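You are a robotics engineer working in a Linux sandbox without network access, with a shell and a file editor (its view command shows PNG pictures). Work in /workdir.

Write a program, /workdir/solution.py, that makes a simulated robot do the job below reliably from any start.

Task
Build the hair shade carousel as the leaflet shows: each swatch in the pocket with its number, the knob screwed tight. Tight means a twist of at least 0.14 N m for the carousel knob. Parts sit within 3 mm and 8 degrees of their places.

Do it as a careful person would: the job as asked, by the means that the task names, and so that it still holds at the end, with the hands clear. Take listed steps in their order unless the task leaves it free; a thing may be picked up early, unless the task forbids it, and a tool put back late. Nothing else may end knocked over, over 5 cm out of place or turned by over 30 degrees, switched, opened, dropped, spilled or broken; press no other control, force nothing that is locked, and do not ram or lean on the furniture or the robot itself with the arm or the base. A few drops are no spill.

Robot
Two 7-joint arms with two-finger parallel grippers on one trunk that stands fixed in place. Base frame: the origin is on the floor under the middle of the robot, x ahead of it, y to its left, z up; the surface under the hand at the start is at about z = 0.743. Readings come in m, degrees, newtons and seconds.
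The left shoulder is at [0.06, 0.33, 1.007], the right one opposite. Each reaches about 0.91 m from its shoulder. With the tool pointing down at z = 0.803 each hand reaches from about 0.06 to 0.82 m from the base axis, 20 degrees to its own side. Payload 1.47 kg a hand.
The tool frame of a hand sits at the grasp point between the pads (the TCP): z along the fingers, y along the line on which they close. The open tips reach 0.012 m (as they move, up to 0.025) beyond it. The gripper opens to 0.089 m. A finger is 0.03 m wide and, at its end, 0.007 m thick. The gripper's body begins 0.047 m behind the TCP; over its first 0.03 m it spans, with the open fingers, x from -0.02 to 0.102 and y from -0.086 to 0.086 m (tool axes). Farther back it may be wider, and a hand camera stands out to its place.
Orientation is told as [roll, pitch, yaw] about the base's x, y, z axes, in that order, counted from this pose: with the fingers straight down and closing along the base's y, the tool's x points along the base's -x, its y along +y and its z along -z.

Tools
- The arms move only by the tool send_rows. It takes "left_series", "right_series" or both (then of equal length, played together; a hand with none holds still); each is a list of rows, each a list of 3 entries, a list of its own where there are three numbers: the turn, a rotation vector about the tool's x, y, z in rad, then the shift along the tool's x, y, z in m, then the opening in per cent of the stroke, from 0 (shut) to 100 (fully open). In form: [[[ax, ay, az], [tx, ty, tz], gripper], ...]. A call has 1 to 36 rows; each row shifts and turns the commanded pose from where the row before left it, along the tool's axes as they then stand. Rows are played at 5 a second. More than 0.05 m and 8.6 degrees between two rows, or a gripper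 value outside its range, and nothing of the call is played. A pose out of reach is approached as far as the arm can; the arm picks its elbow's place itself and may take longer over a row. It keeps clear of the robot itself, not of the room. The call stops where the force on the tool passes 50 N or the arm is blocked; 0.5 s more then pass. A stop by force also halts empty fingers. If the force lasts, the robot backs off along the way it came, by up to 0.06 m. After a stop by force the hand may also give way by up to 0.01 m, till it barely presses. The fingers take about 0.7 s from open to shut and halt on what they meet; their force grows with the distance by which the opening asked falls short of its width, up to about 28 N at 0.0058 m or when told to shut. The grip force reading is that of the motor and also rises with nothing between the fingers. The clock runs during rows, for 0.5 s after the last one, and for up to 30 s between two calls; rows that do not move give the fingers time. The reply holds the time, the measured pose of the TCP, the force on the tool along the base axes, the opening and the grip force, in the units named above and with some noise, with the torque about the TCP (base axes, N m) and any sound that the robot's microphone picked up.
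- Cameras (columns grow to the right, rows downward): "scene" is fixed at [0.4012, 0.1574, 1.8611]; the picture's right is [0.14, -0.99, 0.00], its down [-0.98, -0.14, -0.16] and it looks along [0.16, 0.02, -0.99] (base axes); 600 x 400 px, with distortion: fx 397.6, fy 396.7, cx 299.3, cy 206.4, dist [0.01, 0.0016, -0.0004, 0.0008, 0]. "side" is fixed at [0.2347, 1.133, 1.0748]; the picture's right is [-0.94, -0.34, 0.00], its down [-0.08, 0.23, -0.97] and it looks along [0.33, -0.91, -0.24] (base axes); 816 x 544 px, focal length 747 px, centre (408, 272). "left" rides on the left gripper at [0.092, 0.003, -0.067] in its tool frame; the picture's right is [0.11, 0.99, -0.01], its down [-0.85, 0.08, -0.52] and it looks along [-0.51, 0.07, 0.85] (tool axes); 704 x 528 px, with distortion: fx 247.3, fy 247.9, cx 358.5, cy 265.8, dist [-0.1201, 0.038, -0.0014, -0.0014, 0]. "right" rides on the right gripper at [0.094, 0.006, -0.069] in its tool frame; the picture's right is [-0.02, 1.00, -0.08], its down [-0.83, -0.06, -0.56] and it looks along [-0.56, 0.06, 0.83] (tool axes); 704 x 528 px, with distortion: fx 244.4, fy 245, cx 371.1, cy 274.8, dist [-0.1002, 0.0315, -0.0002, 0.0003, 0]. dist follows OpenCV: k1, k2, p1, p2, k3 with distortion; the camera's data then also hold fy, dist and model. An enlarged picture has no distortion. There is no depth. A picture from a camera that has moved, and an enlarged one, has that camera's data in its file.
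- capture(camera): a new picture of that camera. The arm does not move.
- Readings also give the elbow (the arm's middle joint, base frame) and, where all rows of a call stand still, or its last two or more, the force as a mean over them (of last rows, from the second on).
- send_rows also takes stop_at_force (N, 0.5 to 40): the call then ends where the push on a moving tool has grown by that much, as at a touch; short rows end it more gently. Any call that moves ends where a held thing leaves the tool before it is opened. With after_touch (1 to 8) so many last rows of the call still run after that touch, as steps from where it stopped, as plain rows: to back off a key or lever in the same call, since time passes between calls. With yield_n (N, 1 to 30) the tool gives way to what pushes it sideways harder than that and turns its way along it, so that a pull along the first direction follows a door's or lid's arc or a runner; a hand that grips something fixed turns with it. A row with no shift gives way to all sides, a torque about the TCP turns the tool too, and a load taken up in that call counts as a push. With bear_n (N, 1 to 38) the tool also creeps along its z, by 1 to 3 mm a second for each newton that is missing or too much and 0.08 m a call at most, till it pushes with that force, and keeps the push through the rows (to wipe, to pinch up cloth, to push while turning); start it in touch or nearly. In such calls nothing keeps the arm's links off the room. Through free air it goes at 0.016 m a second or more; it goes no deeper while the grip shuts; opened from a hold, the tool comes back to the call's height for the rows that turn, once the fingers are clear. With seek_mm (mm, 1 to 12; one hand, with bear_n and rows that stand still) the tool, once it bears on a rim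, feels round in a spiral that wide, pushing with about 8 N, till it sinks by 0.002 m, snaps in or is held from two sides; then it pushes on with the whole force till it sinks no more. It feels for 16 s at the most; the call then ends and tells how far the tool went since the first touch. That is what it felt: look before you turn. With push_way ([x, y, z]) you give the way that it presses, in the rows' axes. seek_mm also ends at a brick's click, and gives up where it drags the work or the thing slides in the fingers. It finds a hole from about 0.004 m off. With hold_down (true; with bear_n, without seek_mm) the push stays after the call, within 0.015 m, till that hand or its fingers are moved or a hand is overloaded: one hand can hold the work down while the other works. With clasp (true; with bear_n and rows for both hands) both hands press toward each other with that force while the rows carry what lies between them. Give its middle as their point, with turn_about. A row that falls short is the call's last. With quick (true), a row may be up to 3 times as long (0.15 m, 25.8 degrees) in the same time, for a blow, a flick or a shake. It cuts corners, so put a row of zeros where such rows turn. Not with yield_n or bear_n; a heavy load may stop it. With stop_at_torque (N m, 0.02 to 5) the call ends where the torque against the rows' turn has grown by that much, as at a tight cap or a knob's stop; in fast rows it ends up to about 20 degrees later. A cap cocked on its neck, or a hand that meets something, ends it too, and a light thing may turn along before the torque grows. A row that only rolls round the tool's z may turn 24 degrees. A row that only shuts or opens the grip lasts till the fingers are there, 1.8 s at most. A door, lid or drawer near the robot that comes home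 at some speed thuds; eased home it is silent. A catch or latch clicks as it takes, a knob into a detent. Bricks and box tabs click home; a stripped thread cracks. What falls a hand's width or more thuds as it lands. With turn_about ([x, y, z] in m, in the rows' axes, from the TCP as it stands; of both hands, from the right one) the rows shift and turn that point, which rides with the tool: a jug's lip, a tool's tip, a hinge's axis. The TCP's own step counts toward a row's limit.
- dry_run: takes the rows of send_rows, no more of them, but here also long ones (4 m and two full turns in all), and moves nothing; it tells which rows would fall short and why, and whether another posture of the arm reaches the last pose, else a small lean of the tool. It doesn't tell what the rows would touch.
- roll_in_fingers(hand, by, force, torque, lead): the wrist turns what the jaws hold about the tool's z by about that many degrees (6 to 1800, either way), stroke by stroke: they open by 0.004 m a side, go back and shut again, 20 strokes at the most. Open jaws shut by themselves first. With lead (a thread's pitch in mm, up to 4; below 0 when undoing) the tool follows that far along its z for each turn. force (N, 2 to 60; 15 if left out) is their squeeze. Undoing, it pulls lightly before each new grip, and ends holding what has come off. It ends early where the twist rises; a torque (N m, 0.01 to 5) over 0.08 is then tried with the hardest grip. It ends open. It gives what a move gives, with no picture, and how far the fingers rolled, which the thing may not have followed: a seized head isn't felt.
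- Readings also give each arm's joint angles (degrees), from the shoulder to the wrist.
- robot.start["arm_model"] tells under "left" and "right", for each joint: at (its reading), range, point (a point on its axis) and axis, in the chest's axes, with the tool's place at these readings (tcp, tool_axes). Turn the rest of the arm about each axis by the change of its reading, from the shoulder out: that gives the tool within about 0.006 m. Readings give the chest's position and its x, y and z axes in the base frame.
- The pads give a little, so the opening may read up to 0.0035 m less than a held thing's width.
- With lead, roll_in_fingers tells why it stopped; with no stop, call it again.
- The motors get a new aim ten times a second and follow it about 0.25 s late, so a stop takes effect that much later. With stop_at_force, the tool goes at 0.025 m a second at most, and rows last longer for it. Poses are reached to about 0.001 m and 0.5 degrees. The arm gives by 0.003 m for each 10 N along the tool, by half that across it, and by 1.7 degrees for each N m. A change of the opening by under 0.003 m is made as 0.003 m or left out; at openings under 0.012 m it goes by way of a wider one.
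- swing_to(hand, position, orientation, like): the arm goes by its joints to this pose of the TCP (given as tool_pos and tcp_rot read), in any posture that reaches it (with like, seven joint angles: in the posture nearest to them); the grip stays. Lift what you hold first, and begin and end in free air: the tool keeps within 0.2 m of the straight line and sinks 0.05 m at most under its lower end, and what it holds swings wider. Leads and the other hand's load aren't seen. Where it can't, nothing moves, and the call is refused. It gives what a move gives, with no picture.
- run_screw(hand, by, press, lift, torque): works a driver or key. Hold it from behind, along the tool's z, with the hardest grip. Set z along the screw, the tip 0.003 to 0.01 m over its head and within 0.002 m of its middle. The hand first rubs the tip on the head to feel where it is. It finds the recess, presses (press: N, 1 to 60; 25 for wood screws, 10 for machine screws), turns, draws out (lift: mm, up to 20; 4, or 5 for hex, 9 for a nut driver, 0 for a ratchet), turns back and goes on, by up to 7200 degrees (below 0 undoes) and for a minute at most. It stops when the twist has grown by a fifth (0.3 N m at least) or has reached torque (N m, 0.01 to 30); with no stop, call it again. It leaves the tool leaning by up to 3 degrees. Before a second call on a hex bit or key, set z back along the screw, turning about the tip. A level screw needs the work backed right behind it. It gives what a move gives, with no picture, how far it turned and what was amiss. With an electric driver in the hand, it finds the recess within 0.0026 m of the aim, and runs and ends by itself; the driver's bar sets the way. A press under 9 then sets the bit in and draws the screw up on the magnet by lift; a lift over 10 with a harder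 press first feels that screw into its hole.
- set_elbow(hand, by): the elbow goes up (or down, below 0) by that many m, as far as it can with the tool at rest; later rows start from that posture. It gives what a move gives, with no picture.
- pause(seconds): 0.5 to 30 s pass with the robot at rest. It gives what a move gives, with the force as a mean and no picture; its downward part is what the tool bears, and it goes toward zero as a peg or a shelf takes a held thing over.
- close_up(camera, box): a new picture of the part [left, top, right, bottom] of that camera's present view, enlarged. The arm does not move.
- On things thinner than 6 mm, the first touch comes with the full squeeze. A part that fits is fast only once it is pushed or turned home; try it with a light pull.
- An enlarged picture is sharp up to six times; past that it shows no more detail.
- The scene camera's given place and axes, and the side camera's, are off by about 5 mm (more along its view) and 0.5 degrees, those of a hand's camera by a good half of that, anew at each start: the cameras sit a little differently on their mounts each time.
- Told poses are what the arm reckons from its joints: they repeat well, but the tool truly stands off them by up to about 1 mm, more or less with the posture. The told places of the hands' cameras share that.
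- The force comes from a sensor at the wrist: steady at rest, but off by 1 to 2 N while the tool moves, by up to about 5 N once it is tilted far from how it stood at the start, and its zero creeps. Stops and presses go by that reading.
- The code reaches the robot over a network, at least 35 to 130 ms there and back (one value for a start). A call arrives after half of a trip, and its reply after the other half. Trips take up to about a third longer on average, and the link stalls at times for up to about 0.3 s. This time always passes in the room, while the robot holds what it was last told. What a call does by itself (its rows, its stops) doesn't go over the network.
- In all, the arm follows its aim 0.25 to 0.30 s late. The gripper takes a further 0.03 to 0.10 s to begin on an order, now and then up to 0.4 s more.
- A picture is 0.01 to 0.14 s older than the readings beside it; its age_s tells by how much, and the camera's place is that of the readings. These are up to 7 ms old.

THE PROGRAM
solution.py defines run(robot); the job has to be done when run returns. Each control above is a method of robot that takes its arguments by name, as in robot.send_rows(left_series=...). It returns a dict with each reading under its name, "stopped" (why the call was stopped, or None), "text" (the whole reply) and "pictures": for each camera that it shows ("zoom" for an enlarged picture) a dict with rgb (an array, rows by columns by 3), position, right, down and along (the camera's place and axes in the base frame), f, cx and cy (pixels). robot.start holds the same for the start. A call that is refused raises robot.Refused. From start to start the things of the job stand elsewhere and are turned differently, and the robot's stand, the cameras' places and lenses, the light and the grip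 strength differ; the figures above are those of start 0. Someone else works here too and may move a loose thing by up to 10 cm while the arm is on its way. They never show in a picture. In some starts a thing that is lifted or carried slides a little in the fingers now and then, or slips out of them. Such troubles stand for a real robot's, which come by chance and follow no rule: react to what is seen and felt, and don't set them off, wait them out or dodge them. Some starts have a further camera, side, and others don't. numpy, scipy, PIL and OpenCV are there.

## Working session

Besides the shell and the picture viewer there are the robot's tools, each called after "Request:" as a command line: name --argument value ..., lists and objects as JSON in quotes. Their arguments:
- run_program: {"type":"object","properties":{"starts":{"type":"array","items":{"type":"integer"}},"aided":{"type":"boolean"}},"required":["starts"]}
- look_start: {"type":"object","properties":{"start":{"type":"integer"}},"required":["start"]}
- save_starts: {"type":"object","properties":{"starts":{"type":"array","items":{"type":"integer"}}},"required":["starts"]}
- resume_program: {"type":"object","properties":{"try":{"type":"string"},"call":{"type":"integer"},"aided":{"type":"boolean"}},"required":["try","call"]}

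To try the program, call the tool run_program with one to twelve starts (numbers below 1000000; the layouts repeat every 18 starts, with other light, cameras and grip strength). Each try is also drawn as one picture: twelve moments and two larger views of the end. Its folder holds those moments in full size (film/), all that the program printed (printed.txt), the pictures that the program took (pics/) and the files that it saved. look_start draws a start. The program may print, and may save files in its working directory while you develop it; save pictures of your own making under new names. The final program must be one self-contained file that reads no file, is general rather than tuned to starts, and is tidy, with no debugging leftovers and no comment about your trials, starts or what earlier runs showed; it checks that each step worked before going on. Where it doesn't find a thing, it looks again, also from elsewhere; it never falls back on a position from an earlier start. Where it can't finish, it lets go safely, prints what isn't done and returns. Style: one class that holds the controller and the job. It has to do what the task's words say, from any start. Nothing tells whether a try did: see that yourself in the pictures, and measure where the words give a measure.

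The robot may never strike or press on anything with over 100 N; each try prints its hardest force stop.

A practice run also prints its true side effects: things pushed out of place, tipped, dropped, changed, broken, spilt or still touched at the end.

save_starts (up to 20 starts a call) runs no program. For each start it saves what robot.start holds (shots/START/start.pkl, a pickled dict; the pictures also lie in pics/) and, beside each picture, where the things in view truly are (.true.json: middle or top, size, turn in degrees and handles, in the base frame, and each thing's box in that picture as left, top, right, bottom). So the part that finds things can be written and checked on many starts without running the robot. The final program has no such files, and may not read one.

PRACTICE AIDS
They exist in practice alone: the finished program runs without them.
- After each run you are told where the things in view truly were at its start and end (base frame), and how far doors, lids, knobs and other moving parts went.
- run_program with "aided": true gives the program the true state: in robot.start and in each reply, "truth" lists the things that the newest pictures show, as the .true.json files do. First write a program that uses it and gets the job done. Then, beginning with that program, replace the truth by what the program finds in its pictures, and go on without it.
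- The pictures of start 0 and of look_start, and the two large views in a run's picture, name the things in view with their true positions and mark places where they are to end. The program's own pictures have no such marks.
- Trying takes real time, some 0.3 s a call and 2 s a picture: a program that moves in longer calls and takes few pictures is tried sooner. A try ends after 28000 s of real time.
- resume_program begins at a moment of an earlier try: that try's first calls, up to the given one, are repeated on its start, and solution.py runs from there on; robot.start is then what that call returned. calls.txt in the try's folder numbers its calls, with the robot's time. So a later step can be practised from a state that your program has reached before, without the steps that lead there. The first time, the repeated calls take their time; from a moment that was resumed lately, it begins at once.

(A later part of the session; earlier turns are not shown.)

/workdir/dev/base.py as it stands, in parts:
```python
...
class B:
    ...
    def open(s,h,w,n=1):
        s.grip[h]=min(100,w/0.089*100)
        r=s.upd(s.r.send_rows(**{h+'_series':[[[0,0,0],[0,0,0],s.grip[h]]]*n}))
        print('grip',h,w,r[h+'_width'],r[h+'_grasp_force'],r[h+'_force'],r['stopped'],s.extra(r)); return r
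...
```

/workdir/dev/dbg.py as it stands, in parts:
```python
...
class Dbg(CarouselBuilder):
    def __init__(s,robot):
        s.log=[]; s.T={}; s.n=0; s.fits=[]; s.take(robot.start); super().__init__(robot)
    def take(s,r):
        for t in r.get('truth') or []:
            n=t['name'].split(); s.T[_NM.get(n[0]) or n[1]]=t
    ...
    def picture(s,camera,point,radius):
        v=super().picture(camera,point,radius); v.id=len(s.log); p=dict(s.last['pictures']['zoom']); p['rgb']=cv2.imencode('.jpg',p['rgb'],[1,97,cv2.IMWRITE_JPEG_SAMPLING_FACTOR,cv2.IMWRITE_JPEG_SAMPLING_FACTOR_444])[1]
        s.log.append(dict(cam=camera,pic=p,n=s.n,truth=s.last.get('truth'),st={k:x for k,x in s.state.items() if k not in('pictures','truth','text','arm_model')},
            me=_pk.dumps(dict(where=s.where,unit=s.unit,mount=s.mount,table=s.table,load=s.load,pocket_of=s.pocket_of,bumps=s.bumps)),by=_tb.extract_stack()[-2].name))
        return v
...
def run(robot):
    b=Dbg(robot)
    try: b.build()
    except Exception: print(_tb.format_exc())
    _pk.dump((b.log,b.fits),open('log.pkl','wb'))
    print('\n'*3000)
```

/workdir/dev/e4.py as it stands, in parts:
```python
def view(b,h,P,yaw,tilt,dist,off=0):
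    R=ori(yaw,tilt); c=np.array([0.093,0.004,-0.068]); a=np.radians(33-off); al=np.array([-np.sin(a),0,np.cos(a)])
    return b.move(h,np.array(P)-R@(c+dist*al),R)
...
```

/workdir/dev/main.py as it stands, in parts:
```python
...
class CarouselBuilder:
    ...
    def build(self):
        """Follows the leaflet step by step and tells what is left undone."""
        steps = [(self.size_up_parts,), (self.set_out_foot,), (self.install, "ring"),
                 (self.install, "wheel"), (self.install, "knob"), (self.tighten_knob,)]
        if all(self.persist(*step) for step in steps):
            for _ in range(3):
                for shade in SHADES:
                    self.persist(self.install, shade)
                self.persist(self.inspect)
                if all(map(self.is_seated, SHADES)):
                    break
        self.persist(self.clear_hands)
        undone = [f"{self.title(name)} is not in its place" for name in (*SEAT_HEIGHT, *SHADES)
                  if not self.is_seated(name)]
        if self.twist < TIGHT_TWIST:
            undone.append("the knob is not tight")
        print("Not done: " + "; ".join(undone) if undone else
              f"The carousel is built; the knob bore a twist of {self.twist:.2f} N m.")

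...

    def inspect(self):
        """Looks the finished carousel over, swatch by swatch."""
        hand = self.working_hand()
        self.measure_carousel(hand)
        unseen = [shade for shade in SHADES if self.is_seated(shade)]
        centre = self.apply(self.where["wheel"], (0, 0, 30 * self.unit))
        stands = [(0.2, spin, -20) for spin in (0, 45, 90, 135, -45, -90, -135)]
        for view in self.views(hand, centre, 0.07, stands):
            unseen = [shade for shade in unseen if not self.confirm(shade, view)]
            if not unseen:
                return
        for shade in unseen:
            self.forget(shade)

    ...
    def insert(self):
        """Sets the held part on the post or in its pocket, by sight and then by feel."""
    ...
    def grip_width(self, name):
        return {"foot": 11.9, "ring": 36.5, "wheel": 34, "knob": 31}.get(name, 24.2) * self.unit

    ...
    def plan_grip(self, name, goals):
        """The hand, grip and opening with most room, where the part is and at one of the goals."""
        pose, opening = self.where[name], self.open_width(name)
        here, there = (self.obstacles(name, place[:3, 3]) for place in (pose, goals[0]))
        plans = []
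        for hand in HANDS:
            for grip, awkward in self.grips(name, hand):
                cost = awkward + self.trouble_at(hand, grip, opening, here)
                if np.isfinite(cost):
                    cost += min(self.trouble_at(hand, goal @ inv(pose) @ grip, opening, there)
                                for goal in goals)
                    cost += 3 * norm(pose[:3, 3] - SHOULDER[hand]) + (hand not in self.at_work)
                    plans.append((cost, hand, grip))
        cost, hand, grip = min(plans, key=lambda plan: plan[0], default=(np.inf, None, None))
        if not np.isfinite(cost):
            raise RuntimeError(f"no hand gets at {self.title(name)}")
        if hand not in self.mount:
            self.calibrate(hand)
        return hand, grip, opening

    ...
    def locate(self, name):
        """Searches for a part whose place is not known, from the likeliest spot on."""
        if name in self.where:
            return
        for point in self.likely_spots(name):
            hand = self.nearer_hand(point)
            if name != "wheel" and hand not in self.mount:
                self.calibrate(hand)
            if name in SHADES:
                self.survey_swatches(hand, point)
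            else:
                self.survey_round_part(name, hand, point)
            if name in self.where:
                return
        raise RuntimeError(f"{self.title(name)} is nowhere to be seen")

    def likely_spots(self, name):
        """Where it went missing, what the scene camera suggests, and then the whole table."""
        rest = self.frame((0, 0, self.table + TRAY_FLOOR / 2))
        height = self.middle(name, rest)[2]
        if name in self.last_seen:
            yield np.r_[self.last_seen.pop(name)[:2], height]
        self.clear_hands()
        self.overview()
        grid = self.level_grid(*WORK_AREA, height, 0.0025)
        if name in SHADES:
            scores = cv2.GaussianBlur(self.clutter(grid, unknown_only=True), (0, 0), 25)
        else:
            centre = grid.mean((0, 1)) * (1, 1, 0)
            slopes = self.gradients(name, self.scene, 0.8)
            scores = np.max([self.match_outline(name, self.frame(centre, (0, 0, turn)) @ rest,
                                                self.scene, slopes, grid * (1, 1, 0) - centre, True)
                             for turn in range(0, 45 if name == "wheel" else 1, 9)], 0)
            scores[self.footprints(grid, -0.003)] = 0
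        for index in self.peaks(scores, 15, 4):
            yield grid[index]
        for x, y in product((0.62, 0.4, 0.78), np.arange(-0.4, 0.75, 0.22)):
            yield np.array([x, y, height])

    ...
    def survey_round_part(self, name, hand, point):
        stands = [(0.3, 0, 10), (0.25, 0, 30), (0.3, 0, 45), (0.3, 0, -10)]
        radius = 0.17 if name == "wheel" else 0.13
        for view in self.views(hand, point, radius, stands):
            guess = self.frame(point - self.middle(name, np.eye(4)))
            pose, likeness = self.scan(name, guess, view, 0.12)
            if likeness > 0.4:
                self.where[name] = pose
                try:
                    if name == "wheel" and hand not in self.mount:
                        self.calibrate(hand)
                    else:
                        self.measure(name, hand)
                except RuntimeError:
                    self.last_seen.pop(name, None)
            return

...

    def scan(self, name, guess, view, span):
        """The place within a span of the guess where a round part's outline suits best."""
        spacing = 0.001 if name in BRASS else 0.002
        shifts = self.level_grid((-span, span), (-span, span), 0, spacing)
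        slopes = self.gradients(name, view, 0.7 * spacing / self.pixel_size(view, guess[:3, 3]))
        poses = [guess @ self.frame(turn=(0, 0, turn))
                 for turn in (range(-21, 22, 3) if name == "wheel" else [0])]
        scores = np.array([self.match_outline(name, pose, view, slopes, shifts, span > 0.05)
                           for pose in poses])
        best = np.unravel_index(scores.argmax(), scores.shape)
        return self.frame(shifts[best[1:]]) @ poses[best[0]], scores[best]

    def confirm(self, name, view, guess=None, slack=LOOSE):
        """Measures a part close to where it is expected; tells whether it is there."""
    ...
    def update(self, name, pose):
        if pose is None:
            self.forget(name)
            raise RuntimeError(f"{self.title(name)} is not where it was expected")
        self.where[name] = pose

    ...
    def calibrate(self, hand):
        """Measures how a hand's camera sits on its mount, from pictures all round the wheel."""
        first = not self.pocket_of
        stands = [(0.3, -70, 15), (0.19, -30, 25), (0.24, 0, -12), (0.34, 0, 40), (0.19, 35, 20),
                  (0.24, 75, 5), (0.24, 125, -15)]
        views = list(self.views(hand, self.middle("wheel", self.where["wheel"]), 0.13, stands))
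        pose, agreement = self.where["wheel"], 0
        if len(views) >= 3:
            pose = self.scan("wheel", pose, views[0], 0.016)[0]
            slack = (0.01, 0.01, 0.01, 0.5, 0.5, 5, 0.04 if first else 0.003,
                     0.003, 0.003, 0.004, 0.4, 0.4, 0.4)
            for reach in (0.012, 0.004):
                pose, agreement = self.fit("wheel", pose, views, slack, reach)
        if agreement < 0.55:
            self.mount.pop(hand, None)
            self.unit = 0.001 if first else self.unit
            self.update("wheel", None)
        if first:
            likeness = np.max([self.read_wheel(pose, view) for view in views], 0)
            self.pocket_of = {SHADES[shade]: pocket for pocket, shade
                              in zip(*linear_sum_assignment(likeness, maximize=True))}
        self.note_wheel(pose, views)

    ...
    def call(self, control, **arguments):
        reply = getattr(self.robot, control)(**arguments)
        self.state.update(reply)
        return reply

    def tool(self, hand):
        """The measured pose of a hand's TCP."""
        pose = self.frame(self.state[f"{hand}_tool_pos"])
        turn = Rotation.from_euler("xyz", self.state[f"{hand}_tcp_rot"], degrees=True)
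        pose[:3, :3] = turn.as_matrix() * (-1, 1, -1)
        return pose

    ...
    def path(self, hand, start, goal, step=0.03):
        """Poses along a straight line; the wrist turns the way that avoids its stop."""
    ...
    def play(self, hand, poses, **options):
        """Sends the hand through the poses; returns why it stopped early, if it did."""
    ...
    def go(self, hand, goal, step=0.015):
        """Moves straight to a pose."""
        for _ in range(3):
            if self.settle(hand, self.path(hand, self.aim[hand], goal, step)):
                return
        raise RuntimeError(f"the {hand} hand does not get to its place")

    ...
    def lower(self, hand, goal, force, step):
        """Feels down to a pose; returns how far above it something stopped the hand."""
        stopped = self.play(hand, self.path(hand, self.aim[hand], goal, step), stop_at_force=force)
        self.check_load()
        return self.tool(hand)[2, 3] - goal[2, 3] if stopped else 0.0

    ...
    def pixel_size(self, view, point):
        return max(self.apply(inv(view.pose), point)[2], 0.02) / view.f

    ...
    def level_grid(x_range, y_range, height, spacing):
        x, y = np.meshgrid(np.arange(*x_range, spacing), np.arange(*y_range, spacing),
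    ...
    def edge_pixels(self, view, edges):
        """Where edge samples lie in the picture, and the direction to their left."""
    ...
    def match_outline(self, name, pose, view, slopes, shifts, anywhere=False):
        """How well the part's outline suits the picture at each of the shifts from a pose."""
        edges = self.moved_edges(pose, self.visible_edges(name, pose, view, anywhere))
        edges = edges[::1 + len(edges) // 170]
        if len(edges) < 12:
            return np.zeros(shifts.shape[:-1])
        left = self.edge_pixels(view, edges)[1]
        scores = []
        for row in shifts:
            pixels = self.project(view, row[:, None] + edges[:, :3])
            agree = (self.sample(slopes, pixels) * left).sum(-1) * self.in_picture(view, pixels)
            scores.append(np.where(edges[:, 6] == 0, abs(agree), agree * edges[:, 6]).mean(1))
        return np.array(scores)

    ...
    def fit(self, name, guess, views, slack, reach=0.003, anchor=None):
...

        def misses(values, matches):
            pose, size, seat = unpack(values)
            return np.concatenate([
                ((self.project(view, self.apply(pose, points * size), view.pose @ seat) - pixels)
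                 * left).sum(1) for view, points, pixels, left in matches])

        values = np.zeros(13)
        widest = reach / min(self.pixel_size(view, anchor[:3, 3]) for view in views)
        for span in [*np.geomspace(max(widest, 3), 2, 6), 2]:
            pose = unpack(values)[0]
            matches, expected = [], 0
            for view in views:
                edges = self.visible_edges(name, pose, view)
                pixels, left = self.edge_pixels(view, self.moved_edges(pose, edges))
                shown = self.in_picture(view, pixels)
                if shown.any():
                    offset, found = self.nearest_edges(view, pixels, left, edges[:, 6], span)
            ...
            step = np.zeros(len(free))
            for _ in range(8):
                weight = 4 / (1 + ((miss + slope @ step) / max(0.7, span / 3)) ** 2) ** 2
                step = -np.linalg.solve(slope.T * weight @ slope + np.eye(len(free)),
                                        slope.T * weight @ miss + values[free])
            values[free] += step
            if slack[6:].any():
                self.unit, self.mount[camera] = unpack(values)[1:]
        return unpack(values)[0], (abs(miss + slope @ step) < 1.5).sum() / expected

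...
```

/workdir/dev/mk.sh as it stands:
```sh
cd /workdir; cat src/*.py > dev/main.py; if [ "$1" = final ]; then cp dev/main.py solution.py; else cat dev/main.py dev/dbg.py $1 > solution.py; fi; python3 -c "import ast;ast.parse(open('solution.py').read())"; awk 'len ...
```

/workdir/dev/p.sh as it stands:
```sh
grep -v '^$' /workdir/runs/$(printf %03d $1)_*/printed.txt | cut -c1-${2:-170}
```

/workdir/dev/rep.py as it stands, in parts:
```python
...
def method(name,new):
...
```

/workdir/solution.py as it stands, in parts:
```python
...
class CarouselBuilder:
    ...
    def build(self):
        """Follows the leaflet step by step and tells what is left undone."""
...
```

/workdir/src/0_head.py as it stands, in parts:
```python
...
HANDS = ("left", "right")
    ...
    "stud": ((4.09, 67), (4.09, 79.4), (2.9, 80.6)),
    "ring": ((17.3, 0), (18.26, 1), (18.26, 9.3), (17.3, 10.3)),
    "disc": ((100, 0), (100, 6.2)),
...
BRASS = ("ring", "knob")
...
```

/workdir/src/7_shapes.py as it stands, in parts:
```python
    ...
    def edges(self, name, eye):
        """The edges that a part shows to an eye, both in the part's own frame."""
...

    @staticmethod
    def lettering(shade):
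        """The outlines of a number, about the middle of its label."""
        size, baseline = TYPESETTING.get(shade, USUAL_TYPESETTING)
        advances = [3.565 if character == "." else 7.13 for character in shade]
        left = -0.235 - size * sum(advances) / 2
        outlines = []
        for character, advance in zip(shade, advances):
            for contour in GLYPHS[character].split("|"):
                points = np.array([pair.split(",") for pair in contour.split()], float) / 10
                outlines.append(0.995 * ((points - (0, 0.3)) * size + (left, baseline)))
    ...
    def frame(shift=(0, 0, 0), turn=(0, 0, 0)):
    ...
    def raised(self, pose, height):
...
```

View /workdir/v/a.png

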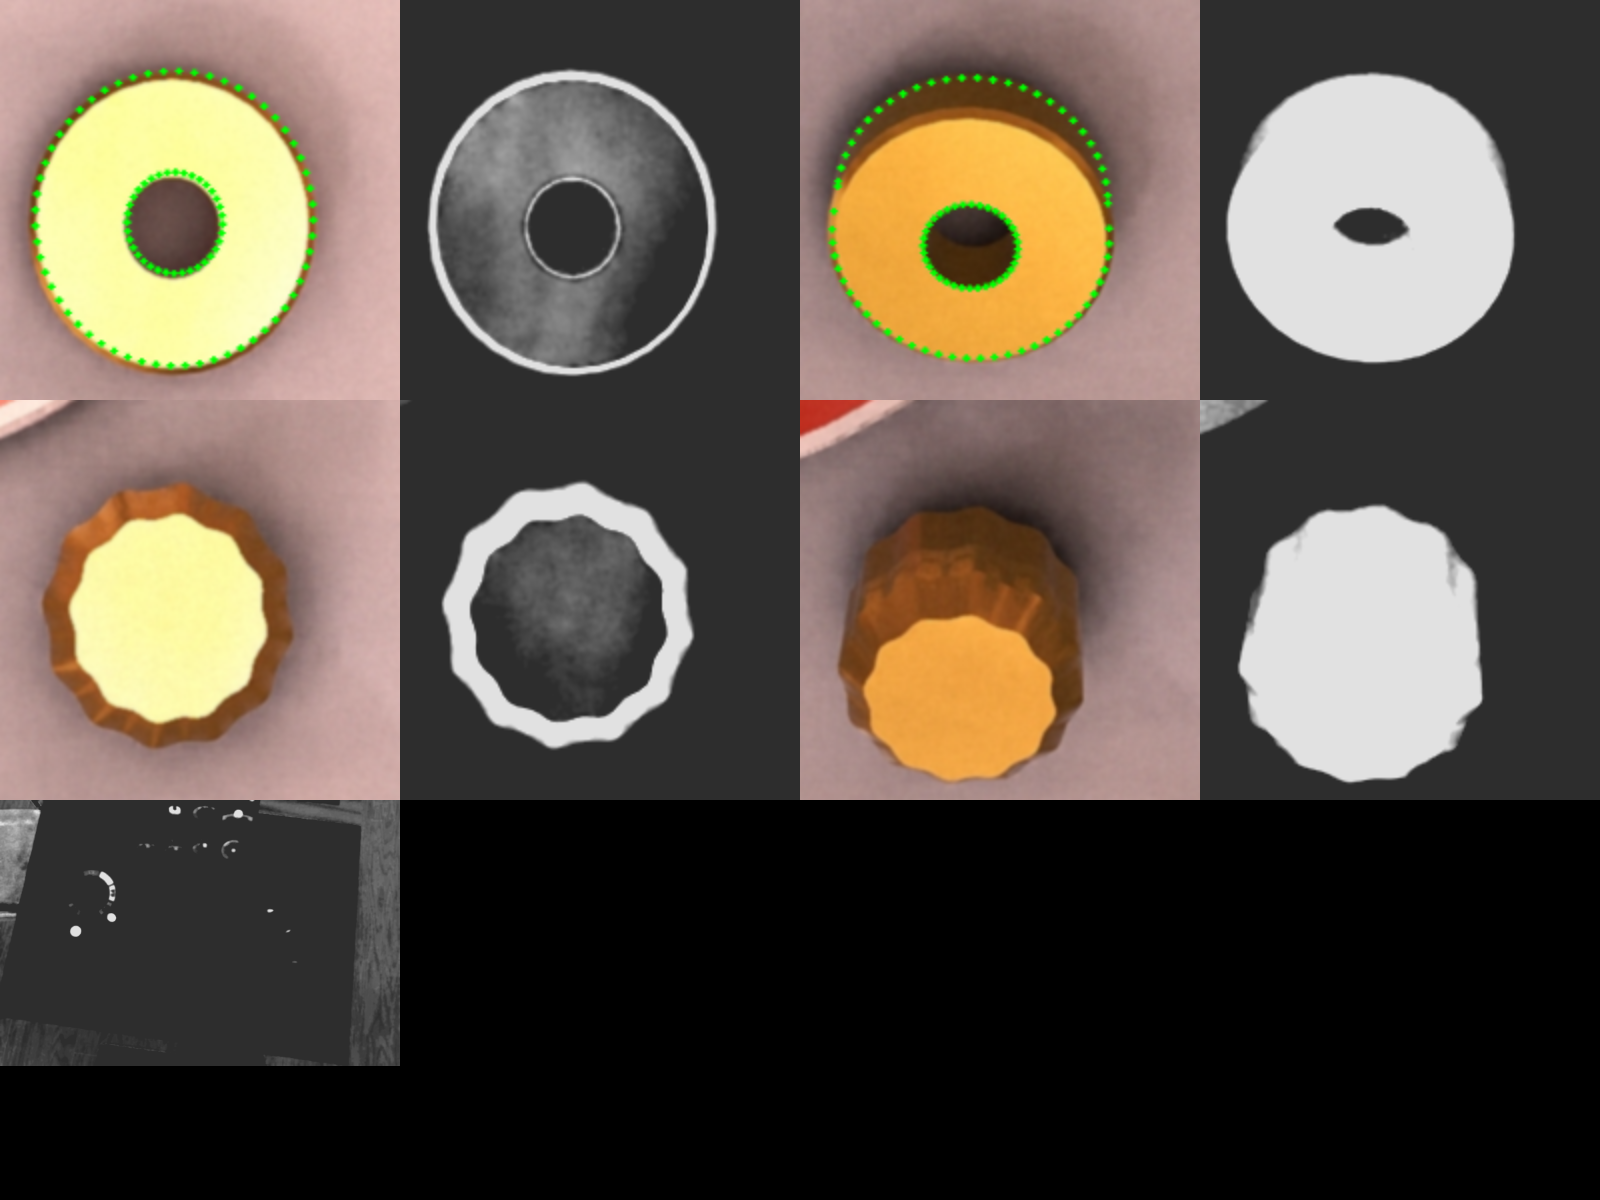

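```bash
cd /workdir && python3 - <<'E'
import sys; sys.path.insert(0,'dev'); from rep import *
rep('((17.3, 0), (18.26, 1), (18.26, 9.3), (17.3, 10.3))','((17.5, 0), (18.7, 1), (18.7, 9.3), (17.5, 10.3))')
rep('"ring": 36.5','"ring": 37.4')
method('gradients','''
    @staticmethod
    def gradients(view, blur):
        """The directions in which brightness and brassiness rise, shortened where it is faint."""
        blur = max(blur, 0.6)
        slopes = [np.stack(np.gradient(cv2.GaussianBlur(image, (0, 0), blur))[::-1], -1)
                  for image in (view.image.mean(2), view.brass)]
        return np.dstack([slope / (norm(slope, axis=2, keepdims=True) + np.float32(2 / blur))
                          for slope in slopes])
''')
rep('''        left = self.edge_pixels(view, edges)[1]
''','''        left, brass = self.edge_pixels(view, edges)[1], abs(edges[:, 6:]) == 2
        left = np.hstack([left * ~brass, left * brass])
''')
rep('self.gradients(name, self.scene, 0.8)','self.gradients(self.scene, 0.8)')
method('scan','''
    def scan(self, name, guess, view, span):
        """The place within a span of the guess where a round part's outline suits best."""
        spacing = max(0.001, span / (70 if name in BRASS else 40))
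        shifts = self.level_grid((-span, span), (-span, span), 0, spacing)
        slopes = self.gradients(view, 0.6 * spacing / self.pixel_size(view, guess[:3, 3]))
        poses = [guess @ self.frame(turn=(0, 0, turn))
                 for turn in (range(-20, 21, 5) if name == "wheel" else [0])]
        scores = np.array([self.match_outline(name, pose, view, slopes, shifts, span > 0.05)
                           for pose in poses])
        best = np.unravel_index(scores.argmax(), scores.shape)
        return self.frame(shifts[best[1:]]) @ poses[best[0]], scores[best]
''')
rep('if likeness > 0.4:','if likeness > (0.3 if name == "wheel" else 0.5):')
rep('''        widest = reach / min(self.pixel_size(view, anchor[:3, 3]) for view in views)
        for span in [*np.geomspace(max(widest, 3), 2, 6), 2]:''','''        pixel = min(self.pixel_size(view, anchor[:3, 3]) for view in views)
        finest = 2 + (0.0007 / pixel if name in BRASS else 0)
        for span in [*np.geomspace(finest + reach / pixel, finest, 6), finest]:''')
rep('< 1.5).sum() / expected','< 0.75 * finest).sum() / expected')
rep('''            if name != "wheel" and hand not in self.mount:
                self.calibrate(hand)
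''','')
rep('''        if hand not in self.mount:
            self.calibrate(hand)
        return hand, grip, opening''','''        return hand, grip, opening''')
rep('(hand not in self.at_work)','5 * (hand not in self.mount)')
rep('if name == "wheel" and hand not in self.mount:','if not self.mount:')
rep('''(self.install, "knob"), (self.tighten_knob,)]''','''(self.install, "knob"), (self.tighten_knob,),
                 (self.calibrate_other_hand,)]''')
rep('''    def inspect(self):''','''    def calibrate_other_hand(self):
        for hand in set(HANDS) - self.mount.keys():
            self.calibrate(hand)

    def inspect(self):''')
rep('''            self.unit = 0.001 if first else self.unit
            self.update("wheel", None)''','''            if first:
                self.unit = 0.001
                del self.where["wheel"]
            raise RuntimeError(f"the {hand} camera does not make out the wheel")''')
E
sh dev/mk.sh
```

```text
1401 dev/main.py
```

Request:
run_program --starts '[0]' --aided true

```text
start 0: the program ran to its end; ended at 1160 s after 618 calls; force stops 0; side effects: none; picture: runs/011_start0/film.png
truly, at the start (base frame, m): carousel foot middle [0.56, 0.232, 0.781], turned 13.0 degrees; bearing ring middle [0.532, 0.614, 0.753], turned -144.0 degrees; shade wheel middle [0.672, 0.587, 0.764], turned -171.0 degrees; black hair swatch middle [0.599, -0.182, 0.786], turned 102.0 degrees; brown hair swatch middle [0.523, -0.051, 0.786], turned -75.0 degrees; purple hair swatch middle [0.61, -0.017, 0.786], turned 84.0 degrees; red hair swatch middle [0.564, -0.092, 0.786], turned 99.0 degrees; orange hair swatch middle [0.62, -0.114, 0.786], turned 122.0 degrees; gold hair swatch middle [0.681, -0.048,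 0.786], turned 99.0 degrees; beige hair swatch middle [0.52, -0.144, 0.786], turned 95.0 degrees; cream hair swatch middle [0.727, -0.128, 0.786], turned 104.0 degrees; carousel knob middle [0.595, 0.495, 0.758], turned 15.0 degrees; swatch tray middle [0.615, -0.087, 0.752], turned -78.0 degrees
truly, at the end (base frame, m): carousel foot middle [0.403, 0.129, 0.781], turned -17.0 degrees; bearing ring middle [0.404, 0.128, 0.808], turned 153.0 degrees; shade wheel middle [0.672, 0.587, 0.764], turned -171.0 degrees; black hair swatch middle [0.599, -0.182, 0.786], turned 102.0 degrees; brown hair swatch middle [0.523, -0.051, 0.786], turned -75.0 degrees; purple hair swatch middle [0.61, -0.017, 0.786], turned 84.0 degrees; red hair swatch middle [0.564, -0.092, 0.786], turned 99.0 degrees; orange hair swatch middle [0.62, -0.114, 0.786], turned 122.0 degrees; gold hair swatch middle [0.681, -0.048, 0.786], turned 99.0 degrees; beige hair swatch middle [0.52, -0.144, 0.786], turned 95.0 degrees; cream hair swatch middle [0.727, -0.128, 0.786], turned 104.0 degrees; carousel knob middle [0.595, 0.495, 0.758], turned 15.0 degrees
```

```bash
cd /workdir; sh dev/p.sh 11 130 | sed -n 16,120p
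```

```text
STEP install ring call 44 t 117.0 cpu 35
  scan ring v15 1.03 [596.1 493.4 746. ] tilt 0.0 ERR [  64.1 -120.6   -2.2] ttilt 0
  fit ring v[16, 17] views q0.28 [597.1 492.1 755. ] tilt 0.0 ERR [  65.1 -121.9    6.9] ttilt 0
  scan ring v18 1.34 [532.5 613.3 746. ] tilt 0.0 ERR [ 0.5 -0.7 -2.2] ttilt 0
  fit ring v[19, 20] views q1.00 [532.4 613.6 748.1] tilt 0.0 ERR [ 0.4 -0.4 -0.1] ttilt 0
  plan ring left spin 0 lean 0 [-0. -0. 26.]
  fit ring v[21] look_again q1.00 [532.8 613.6 749. ] tilt 0.2 ERR [ 0.8 -0.4  0.9] ttilt 0
  lower 66 left 0.0 F [-0.4, -0.6, 0.3] w 0.0465
  fit ring v[22] sight_load q1.00 [400.9 128.  843.7] tilt 1.5 ERR [-1.  -1.  -0.5] ttilt 1
  fit foot v[23] sight_carousel q1.00 [402.6 128.  743.5] tilt 0.1 ERR [-0.4 -1.1  0.3] ttilt 0
  stop 74 stopped in row 12 (left hand): the force on the tool changed by as much as was asked; the 
  lower 74 left 41.7 F [-0.4, -0.8, 0.2] w 0.0337
  stop 76 stopped in row 5 (left hand): the force on the tool changed by as much as was asked; the c
  lower 76 left 42.1 F [0.1, -0.3, -0.1] w 0.0337
  stop 78 stopped in row 6 (left hand): the force on the tool changed by as much as was asked; the c
  lower 78 left 40.8 F [0.0, -0.1, 1.2] w 0.0337
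  stop 80 stopped in row 10 (left hand): the force on the tool changed by as much as was asked; the 
  lower 80 left 30.7 F [-0.5, -0.5, 0.2] w 0.0337
  stop 82 stopped in row 3 (left hand): the force on the tool changed by as much as was asked; the c
  lower 82 left 35.7 F [-0.3, 0.0, -0.3] w 0.0337
  stop 86 stopped in row 2 (left hand): the force on the tool changed by as much as was asked; the c
  lower 86 left 42.2 F [-0.8, -0.7, 0.4] w 0.0337
  stop 88 stopped in row 5 (left hand): the force on the tool changed by as much as was asked; the c
  lower 88 left 42.0 F [0.0, -0.2, 0.8] w 0.0337
  stop 90 stopped in row 6 (left hand): the force on the tool changed by as much as was asked; the c
  lower 90 left 41.0 F [-0.1, -0.7, 0.3] w 0.0337
  stop 92 stopped in row 5 (left hand): the force on the tool changed by as much as was asked; the c
  lower 92 left 41.8 F [-0.2, -0.1, 0.7] w 0.0337
  stop 94 stopped in row 5 (left hand): the force on the tool changed by as much as was asked; the c
  lower 94 left 41.7 F [-0.3, 0.1, 0.0] w 0.0337
  stop 96 stopped in row 5 (left hand): the force on the tool changed by as much as was asked; the c
  lower 96 left 41.3 F [-0.2, -0.2, 0.6] w 0.0337
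  stop 98 stopped in row 5 (left hand): the force on the tool changed by as much as was asked; the c
  lower 98 left 41.2 F [0.1, 0.1, 0.0] w 0.0337
  fit ring v[24] look_again q0.40 [386.7 143.5 766.1] tilt 0.0 ERR [-17.3  15.5 -37. ] ttilt 15
Setback: the ring is not where it was expected
  scan ring v25 0.64 [397.5 131.4 746. ] tilt 0.0 ERR [ -6.5   3.4 -57.2] ttilt 15
  fit ring v[26] views q0.00 [385.5 142.4 746. ] tilt 0.0 ERR [-18.5  14.4 -57.2] ttilt 15
  scan ring v28 0.62 [697.1 508.7 746. ] tilt 0.0 ERR [293.1 380.7 -57.2] ttilt 15
  fit ring v[29, 30] views q0.38 [698.5 506.5 745.3] tilt 0.0 ERR [294.5 378.5 -57.9] ttilt 15
  scan ring v31 0.54 [613.6 899.9 746. ] tilt 0.0 ERR [209.6 771.9 -57.2] ttilt 15
  fit ring v[32, 33] views q0.30 [623.2 909.2 745.1] tilt 0.0 ERR [219.2 781.2 -58. ] ttilt 15
  scan ring v34 0.56 [884.2 226.4 746. ] tilt 0.0 ERR [480.2  98.4 -57.2] ttilt 15
  fit ring v[35, 36] views q0.45 [891.1 227.7 746.2] tilt 0.0 ERR [487.1  99.7 -57. ] ttilt 15
  scan ring v37 0.56 [875.3 284.  746. ] tilt 0.0 ERR [471.3 156.  -57.2] ttilt 15
  fit ring v[38, 39] views q0.35 [864.  296.3 749.3] tilt 0.0 ERR [460.  168.3 -53.8] ttilt 15
  scan ring v40 0.32 [ 662.9 -516.6  746. ] tilt 0.0 ERR [ 258.9 -644.6  -57.2] ttilt 15
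  scan ring v41 0.52 [ 505.1 -144.   746. ] tilt 0.0 ERR [ 101.1 -272.   -57.2] ttilt 15
  fit ring v[42, 43] views q0.30 [ 511.2 -154.6  742.3] tilt 0.0 ERR [ 107.2 -282.6  -60.9] ttilt 15
  scan ring v44 0.51 [505.1 -73.1 746. ] tilt 0.0 ERR [ 101.1 -201.1  -57.2] ttilt 15
  fit ring v[45, 46] views q0.27 [516.1 -61.9 746.3] tilt 0.0 ERR [ 112.1 -189.9  -56.8] ttilt 15
  scan ring v47 0.15 [602.9 282.3 746. ] tilt 0.0 ERR [198.9 154.3 -57.2] ttilt 15
  scan ring v48 0.63 [596. 492. 746.] tilt 0.0 ERR [192.  364.  -57.2] ttilt 15
  fit ring v[49, 50] views q0.28 [593.5 491.8 750.4] tilt 0.0 ERR [189.5 363.8 -52.7] ttilt 15
  scan ring v51 0.38 [734.9 592.  746. ] tilt 0.0 ERR [330.9 464.  -57.2] ttilt 15
  scan ring v52 0.24 [ 463.4 -388.   746. ] tilt 0.0 ERR [  59.4 -516.   -57.2] ttilt 15
  scan ring v53 0.22 [ 509.7 -212.6  746. ] tilt 0.0 ERR [ 105.7 -340.6  -57.2] ttilt 15
  scan ring v54 0.65 [405.1 146.3 746. ] tilt 0.0 ERR [  1.1  18.3 -57.2] ttilt 15
  fit ring v[55] views q0.36 [429.3 133.5 775.2] tilt 0.0 ERR [ 25.3   5.5 -27.9] ttilt 15
  scan ring v56 0.27 [372.6 167.4 746. ] tilt 0.0 ERR [-31.4  39.4 -57.2] ttilt 15
  scan ring v57 0.14 [348.6 440.6 746. ] tilt 0.0 ERR [-55.4 312.6 -57.2] ttilt 15
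  scan ring v58 0.23 [472.  624.6 746. ] tilt 0.0 ERR [ 68.  496.6 -57.2] ttilt 15
  scan ring v59 0.35 [ 776.6 -516.6  746. ] tilt 0.0 ERR [ 372.6 -644.6  -57.2] ttilt 15
  scan ring v60 0.48 [ 723.4 -123.4  746. ] tilt 0.0 ERR [ 319.4 -251.4  -57.2] ttilt 15
  scan ring v61 0.78 [663.4 -68.  746. ] tilt 0.0 ERR [ 259.4 -196.   -57.2] ttilt 15
  fit ring v[62, 63] views q0.26 [675.6 -56.7 746.6] tilt 0.0 ERR [ 271.6 -184.7  -56.5] ttilt 15
  scan ring v64 0.59 [879.4 224.  746. ] tilt 0.0 ERR [475.4  96.  -57.2] ttilt 15
  fit ring v[65, 66] views q0.47 [892.9 229.  742.3] tilt 0.0 ERR [488.9 101.  -60.9] ttilt 15
  scan ring v67 0.68 [697.7 507.4 746. ] tilt 0.0 ERR [293.7 379.4 -57.2] ttilt 15
  fit ring v[68, 69] views q0.34 [698.  506.8 743.8] tilt 0.0 ERR [294.  378.8 -59.4] ttilt 15
  scan ring v70 0.51 [745.7 586.9 746. ] tilt 0.0 ERR [341.7 458.9 -57.2] ttilt 15
  fit ring v[71, 72] views q0.37 [751.7 592.3 742.9] tilt 0.0 ERR [347.7 464.3 -60.3] ttilt 15
Setback: the ring is nowhere to be seen
  scan ring v74 0.63 [697.1 508.7 746. ] tilt 0.0 ERR [293.1 380.7 -57.2] ttilt 15
  fit ring v[75, 76] views q0.36 [698.2 506.9 743.6] tilt 0.0 ERR [294.2 378.9 -59.6] ttilt 15
  scan ring v77 0.54 [610.1 898.1 746. ] tilt 0.0 ERR [206.1 770.1 -57.2] ttilt 15
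  fit ring v[78, 79] views q0.29 [620.7 905.6 746.2] tilt 0.0 ERR [216.7 777.6 -57. ] ttilt 15
  scan ring v80 0.60 [882.5 226.4 746. ] tilt 0.0 ERR [478.5  98.4 -57.2] ttilt 15
  fit ring v[81, 82] views q0.47 [891.8 228.  743.9] tilt 0.0 ERR [487.8 100.  -59.3] ttilt 15
  scan ring v83 0.54 [872.6 284.  746. ] tilt 0.0 ERR [468.6 156.  -57.2] ttilt 15
  fit ring v[84, 85] views q0.39 [865.8 290.5 749.4] tilt 0.0 ERR [461.8 162.5 -53.7] ttilt 15
  scan ring v86 0.31 [ 712.6 -509.7  746. ] tilt 0.0 ERR [ 308.6 -637.7  -57.2] ttilt 15
  scan ring v87 0.53 [ 505.1 -145.7  746. ] tilt 0.0 ERR [ 101.1 -273.7  -57.2] ttilt 15
  fit ring v[88, 89] views q0.29 [ 510.8 -153.1  742. ] tilt 0.0 ERR [ 106.8 -281.1  -61.2] ttilt 15
  scan ring v90 0.51 [698.9 -59.4 746. ] tilt 0.0 ERR [ 294.9 -187.4  -57.2] ttilt 15
  fit ring v[91, 92] views q0.38 [685.1 -50.4 747. ] tilt 0.0 ERR [ 281.1 -178.4  -56.2] ttilt 15
  scan ring v93 0.17 [604.6 282.3 746. ] tilt 0.0 ERR [200.6 154.3 -57.2] ttilt 15
  scan ring v94 0.66 [594.3 492.  746. ] tilt 0.0 ERR [190.3 364.  -57.2] ttilt 15
  fit ring v[95, 96] views q0.26 [594.5 491.8 751.5] tilt 0.0 ERR [190.5 363.8 -51.7] ttilt 15
  scan ring v97 0.41 [733.1 592.  746. ] tilt 0.0 ERR [329.1 464.  -57.2] ttilt 15
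  scan ring v98 0.25 [ 460.  -386.3  746. ] tilt 0.0 ERR [  56.  -514.3  -57.2] ttilt 15
  scan ring v99 0.22 [ 509.7 -212.6  746. ] tilt 0.0 ERR [ 105.7 -340.6  -57.2] ttilt 15
  scan ring v100 0.66 [406.9 149.7 746. ] tilt 0.0 ERR [  2.9  21.7 -57.2] ttilt 15
  fit ring v[101] views q0.31 [423.2 137.5 762.2] tilt 0.0 ERR [ 19.2   9.5 -40.9] ttilt 15
  scan ring v102 0.27 [412.  179.4 746. ] tilt 0.0 ERR [  8.   51.4 -57.2] ttilt 15
  scan ring v103 0.14 [458.3 476.6 746. ] tilt 0.0 ERR [ 54.3 348.6 -57.2] ttilt 15
  scan ring v104 0.23 [473.7 628.  746. ] tilt 0.0 ERR [ 69.7 500.  -57.2] ttilt 15
  scan ring v105 0.34 [ 828. -508.  746.] tilt 0.0 ERR [ 424.  -636.   -57.2] ttilt 15
  scan ring v106 0.51 [ 723.4 -123.4  746. ] tilt 0.0 ERR [ 319.4 -251.4  -57.2] ttilt 15
  fit ring v[107, 108] views q0.32 [ 725.5 -127.   740.6] tilt 0.0 ERR [ 321.5 -255.   -62.5] ttilt 15
  scan ring v109 0.78 [663.4 -68.  746. ] tilt 0.0 ERR [ 259.4 -196.   -57.2] ttilt 15
  fit ring v[110, 111] views q0.22 [672.7 -55.  753.7] tilt 0.0 ERR [ 268.7 -183.   -49.5] ttilt 15
  scan ring v112 0.56 [879.4 224.  746. ] tilt 0.0 ERR [475.4  96.  -57.2] ttilt 15
  fit ring v[113, 114] views q0.48 [893.2 229.5 741.8] tilt 0.0 ERR [489.2 101.5 -61.4] ttilt 15
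  scan ring v115 0.67 [697.7 507.4 746. ] tilt 0.0 ERR [293.7 379.4 -57.2] ttilt 15
```

```bash
cd /workdir && sed -n 68,76p runs/011_start0/calls.txt | cut -c1-200; python3 - <<'E'
import sys; sys.path.insert(0,'dev'); from rep import *
rep('''            scores.append(np.where(edges[:, 6] == 0, abs(agree), agree * edges[:, 6]).mean(1))''','''            scores.append(np.where(edges[:, 6], agree * np.sign(edges[:, 6]), abs(agree)).mean(1))''')
E
cat > dev/x1.py <<'E'
def run(robot):
    b=Dbg(robot); h='left'; b.opening[h]=0; Z=[0,0,0]
    def T(tag):
        r=b.last; b.call('capture',camera='side'); print(tag,r['time'],r[h+'_tool_pos'],r[h+'_tcp_rot'],r[h+'_force'],b.T['ring']['centre'],b.T['ring']['tilt'],b.T['foot']['centre'],{k:v for k,v in r.items() if k not in robot.start and 'allow' not in k and 'mean' not in k})
    top=b.tool(h); b.go(h,top); T('start')
    for off,mode in (((.001,0),'seek'),((0,-.0012),'seek'),((-.0012,.0005),'seek'),((.001,0),'own'),((0,-.0012),'own'),((-.0012,.0005),'own'),((.001,0),'yield'),((-.0012,.0005),'yield')):
        p=b.frame((*off,0))@top; b.go(h,p); b.lower(h,b.raised(p,-.016),4,.002); T(f'{off} {mode}')
        if mode=='seek':
            b.play(h,[b.aim[h]]*3,bear_n=5,seek_mm=2.5)
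        elif mode=='own':
            b.play(h,[b.frame((.002*i/35*np.cos(i*.7),.002*i/35*np.sin(i*.7),0))@b.aim[h] for i in range(36)],bear_n=3)
        else:
            b.play(h,[b.aim[h]]*25,bear_n=4,yield_n=2)
        b.aim[h]=b.tool(h); T('   ->')
        q=b.aim[h].copy(); q[2,3]=top[2,3]; b.go(h,q,.004)
E
sh dev/mk.sh dev/x1.py
```

```text
68 155.5 s send_rows
69 161.8 s send_rows
70 163.2 s send_rows
71 163.3 s close_up
72 163.6 s close_up
73 165.7 s send_rows
74 168.6 s send_rows
75 170.0 s send_rows
76 171.6 s send_rows
1401 dev/main.py
```

Request:
resume_program --try "011_start0" --call 73 --aided true

```text
start 0: the program crashed; ended at 166 s after 0 calls; force stops 0; side effects: shade bearing is still touched; picture: runs/012_start0/film.png
truly, at the start (base frame, m): carousel foot middle [0.56, 0.232, 0.781], turned 13.0 degrees; bearing ring middle [0.532, 0.614, 0.753], turned -144.0 degrees; shade wheel middle [0.672, 0.587, 0.764], turned -171.0 degrees; black hair swatch middle [0.599, -0.182, 0.786], turned 102.0 degrees; brown hair swatch middle [0.523, -0.051, 0.786], turned -75.0 degrees; purple hair swatch middle [0.61, -0.017, 0.786], turned 84.0 degrees; red hair swatch middle [0.564, -0.092, 0.786], turned 99.0 degrees; orange hair swatch middle [0.62, -0.114, 0.786], turned 122.0 degrees; gold hair swatch middle [0.681, -0.048, 0.786], turned 99.0 degrees; beige hair swatch middle [0.52, -0.144, 0.786], turned 95.0 degrees; cream hair swatch middle [0.727, -0.128, 0.786], turned 104.0 degrees; carousel knob middle [0.595, 0.495, 0.758], turned 15.0 degrees; swatch tray middle [0.615, -0.087, 0.752], turned -78.0 degrees
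truly, at the end (base frame, m): carousel foot middle [0.403, 0.129, 0.781], turned -17.0 degrees; bearing ring middle [0.404, 0.129, 0.83], turned 152.0 degrees; shade wheel middle [0.672, 0.587, 0.764], turned -171.0 degrees; black hair swatch middle [0.599, -0.182, 0.786], turned 102.0 degrees; brown hair swatch middle [0.523, -0.051, 0.786], turned -75.0 degrees; purple hair swatch middle [0.61, -0.017, 0.786], turned 84.0 degrees; red hair swatch middle [0.564, -0.092, 0.786], turned 99.0 degrees; orange hair swatch middle [0.62, -0.114, 0.786], turned 122.0 degrees; gold hair swatch middle [0.681, -0.048, 0.786], turned 99.0 degrees; beige hair swatch middle [0.52, -0.144, 0.786], turned 95.0 degrees; cream hair swatch middle [0.727, -0.128, 0.786], turned 104.0 degrees; carousel knob middle [0.595, 0.495, 0.758], turned 15.0 degrees; swatch tray middle [0.615, -0.087, 0.752], turned -78.0 degrees
Traceback (most recent call last):
  File "solution.py", line 1457, in run
    b=Dbg(robot); h='left'; b.opening[h]=0; Z=[0,0,0]
  File "solution.py", line 1410, in __init__
    s.log=[]; s.T={}; s.n=0; s.fits=[]; s.take(robot.start); super().__init__(robot)
                                                             ~~~~~~~~~~~~~~~~^^^^^^^
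  File "solution.py", line 140, in __init__
    self.lens = {camera: self.view_of(camera, robot.start["pictures"][camera])
                                              ~~~~~~~~~~~~~~~~~~~~~~~^^^^^^^^
KeyError: 'scene'
```

```bash
cd /workdir && ls runs | tail -2; sh dev/p.sh $(ls runs | tail -1 | cut -c2-3) 420 | head -14
```

```text
011_start0
012_start0
Traceback (most recent call last):
  File "solution.py", line 1457, in run
    b=Dbg(robot); h='left'; b.opening[h]=0; Z=[0,0,0]
  File "solution.py", line 1410, in __init__
    s.log=[]; s.T={}; s.n=0; s.fits=[]; s.take(robot.start); super().__init__(robot)
                                                             ~~~~~~~~~~~~~~~~^^^^^^^
  File "solution.py", line 140, in __init__
    self.lens = {camera: self.view_of(camera, robot.start["pictures"][camera])
                                              ~~~~~~~~~~~~~~~~~~~~~~~^^^^^^^^
KeyError: 'scene'
```

```bash
cd /workdir && python3 - <<'E'
s=open('dev/dbg.py').read()
s=s.replace("s.take(robot.start); super().__init__(robot)","""s.take(robot.start); s.snaps={}; s.bad=0
        for c in('scene','left','right'):
            if c not in robot.start['pictures']: robot.start['pictures'][c]=robot.capture(camera=c)['pictures'][c]; s.n+=1
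        super().__init__(robot)
    def snap(s): return _pk.dumps({k:v for k,v in s.__dict__.items() if k not in('robot','state','templates','lens','scene','log','fits','snaps','last','T','n','bad')})
    def let_go(s):
        s.snaps[s.n]=s.snap()
        if len(s.log)>_LIM: raise SystemError('picture limit')
        super().let_go()""")
s=s.replace("me=_pk.dumps(dict(where=s.where,unit=s.unit,mount=s.mount,table=s.table,load=s.load,pocket_of=s.pocket_of,bumps=s.bumps)),by=_tb.extract_stack()[-2].name))","me=s.snap(),by=[f.name for f in _tb.extract_stack() if f.name not in('views','picture')][-1]))\n        if len(s.log)>_LIM+10: raise SystemError('picture limit')")
s=s.replace("""    try: b.build()
    except Exception: print(_tb.format_exc())""","""    try: _go(b)
    except SystemError as e: print('ABORT',e)
    except Exception: print('CRASH',_tb.format_exc()[-900:])
    _pk.dump(b.snaps,open('snaps.pkl','wb'))""")
s+="""_LIM=130
def _go(b): b.build()
"""
open('dev/dbg.py','w').write(s)
E
sh dev/mk.sh dev/x1.py; echo "    print('\n'*3000)" >> solution.py
```

```text
1401 dev/main.py
```

Request:
resume_program --try "011_start0" --call 73 --aided true

```text
start 0: the program ran to its end; ended at 289 s after 55 calls; force stops 0; side effects: shade bearing is still touched; picture: runs/013_start0/film.png
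truly, at the start (base frame, m): carousel foot middle [0.56, 0.232, 0.781], turned 13.0 degrees; bearing ring middle [0.532, 0.614, 0.753], turned -144.0 degrees; shade wheel middle [0.672, 0.587, 0.764], turned -171.0 degrees; black hair swatch middle [0.599, -0.182, 0.786], turned 102.0 degrees; brown hair swatch middle [0.523, -0.051, 0.786], turned -75.0 degrees; purple hair swatch middle [0.61, -0.017, 0.786], turned 84.0 degrees; red hair swatch middle [0.564, -0.092, 0.786], turned 99.0 degrees; orange hair swatch middle [0.62, -0.114, 0.786], turned 122.0 degrees; gold hair swatch middle [0.681, -0.048, 0.786], turned 99.0 degrees; beige hair swatch middle [0.52, -0.144, 0.786], turned 95.0 degrees; cream hair swatch middle [0.727, -0.128, 0.786], turned 104.0 degrees; carousel knob middle [0.595, 0.495, 0.758], turned 15.0 degrees; swatch tray middle [0.615, -0.087, 0.752], turned -78.0 degrees
truly, at the end (base frame, m): carousel foot middle [0.403, 0.128, 0.781], turned -17.0 degrees; bearing ring middle [0.402, 0.131, 0.831], turned 152.0 degrees; shade wheel middle [0.672, 0.587, 0.764], turned -171.0 degrees; black hair swatch middle [0.599, -0.182, 0.786], turned 102.0 degrees; brown hair swatch middle [0.523, -0.051, 0.786], turned -75.0 degrees; purple hair swatch middle [0.61, -0.017, 0.786], turned 84.0 degrees; red hair swatch middle [0.564, -0.092, 0.786], turned 99.0 degrees; orange hair swatch middle [0.62, -0.114, 0.786], turned 122.0 degrees; gold hair swatch middle [0.681, -0.048, 0.786], turned 99.0 degrees; beige hair swatch middle [0.52, -0.144, 0.786], turned 95.0 degrees; cream hair swatch middle [0.727, -0.128, 0.786], turned 104.0 degrees; carousel knob middle [0.595, 0.495, 0.758], turned 15.0 degrees; swatch tray middle [0.615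, -0.087, 0.752], turned -78.0 degrees
```

```bash
cd /workdir && sh dev/p.sh $(ls runs | tail -1 | cut -c2-3) 380 | grep -v "^  stop\|^  lower" | head -24
```

```text
start 167.5 [0.4034, 0.1288, 0.8521] [-0.5, 1.7, 152.0] [-0.4, -0.5, -0.2] [0.404, 0.129, 0.83] 2 [0.403, 0.129, 0.781] {}
(0.001, 0) seek 171.4 [0.404, 0.1289, 0.8364] [-0.5, 1.6, 152.0] [-0.2, -0.3, 0.0] [0.404, 0.129, 0.814] 2 [0.403, 0.129, 0.781] {}
   -> 179.2 [0.4021, 0.1279, 0.7917] [-0.1, 0.8, 152.0] [0.7, -1.2, -0.2] [0.402, 0.129, 0.77] 0 [0.402, 0.129, 0.781] {'the left tool went since the first touch': [-0.002, -0.001, -0.0429], 'stopped in row 3 (left hand)': 'it sank and bears again, or is held from two sides; the commanded pose is now the measured one'}
(0, -0.0012) seek 187.6 [0.4033, 0.1277, 0.8356] [-0.4, 1.9, 152.0] [-0.1, -0.2, -0.3] [0.403, 0.128, 0.814] 1 [0.402, 0.128, 0.781] {}
   -> 194.8 [0.4022, 0.1279, 0.7917] [-0.3, 1.3, 152.0] [-0.9, 0.0, 0.2] [0.402, 0.128, 0.77] 0 [0.402, 0.128, 0.781] {'the left tool went since the first touch': [-0.0014, 0.0007, -0.0417], 'stopped in row 3 (left hand)': 'it sank and bears again, or is held from two sides; the commanded pose is now the measured one'}
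(-0.0012, 0.0005) seek 203.2 [0.4018, 0.129, 0.8361] [-0.6, 1.8, 152.1] [-0.2, -0.5, -0.3] [0.402, 0.13, 0.815] 1 [0.403, 0.128, 0.781] {}
   -> 215.4 [0.4025, 0.1277, 0.7912] [-0.2, 1.2, 152.1] [-0.3, -0.1, 1.0] [0.402, 0.128, 0.77] 0 [0.403, 0.128, 0.781] {'the left tool went since the first touch': [-0.0002, -0.0007, -0.015], 'stopped in row 3 (left hand)': 'it sank and bears again, or is held from two sides; the commanded pose is now the measured one'}
(0.001, 0) own 223.8 [0.4041, 0.1289, 0.8364] [-0.6, 1.6, 152.1] [-0.6, 0.0, -0.1] [0.404, 0.129, 0.815] 1 [0.403, 0.128, 0.781] {}
   -> 231.7 [0.4043, 0.1275, 0.8331] [-0.4, 1.3, 152.0] [-3.8, -0.3, 2.2] [0.404, 0.128, 0.812] 0 [0.403, 0.129, 0.781] {}
(0, -0.0012) own 239.2 [0.4035, 0.128, 0.8364] [-0.4, 2.0, 152.1] [-0.2, -0.5, -0.2] [0.404, 0.129, 0.815] 0 [0.403, 0.129, 0.781] {}
   -> 247.1 [0.403, 0.1275, 0.8289] [-0.3, 1.4, 151.9] [-3.4, 1.3, 0.1] [0.403, 0.128, 0.808] 0 [0.403, 0.128, 0.781] {}
(-0.0012, 0.0005) own 254.8 [0.4021, 0.1293, 0.8364] [-0.6, 1.7, 151.9] [0.2, -0.9, 0.2] [0.402, 0.13, 0.815] 0 [0.403, 0.128, 0.781] {}
   -> 262.7 [0.4031, 0.1281, 0.8315] [-0.6, 1.7, 151.8] [0.0, -0.7, -0.4] [0.403, 0.129, 0.81] 0 [0.403, 0.128, 0.781] {}
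(0.001, 0) yield 269.1 [0.4041, 0.1294, 0.8355] [-0.7, 1.7, 151.9] [0.1, -0.2, 0.3] [0.404, 0.13, 0.814] 0 [0.403, 0.128, 0.781] {}
   -> 274.8 [0.4039, 0.1284, 0.8325] [-0.6, 1.7, 151.9] [0.2, -1.2, 0.9] [0.404, 0.129, 0.811] 0 [0.403, 0.128, 0.781] {}
(-0.0012, 0.0005) yield 280.7 [0.4019, 0.1299, 0.8353] [-0.5, 1.5, 152.1] [0.2, -0.7, -0.1] [0.402, 0.13, 0.814] 0 [0.403, 0.128, 0.781] {}
   -> 286.4 [0.4024, 0.1297, 0.8334] [-0.5, 1.5, 152.1] [0.4, -0.2, 0.5] [0.402, 0.131, 0.812] 0 [0.403, 0.128, 0.781] {}
```

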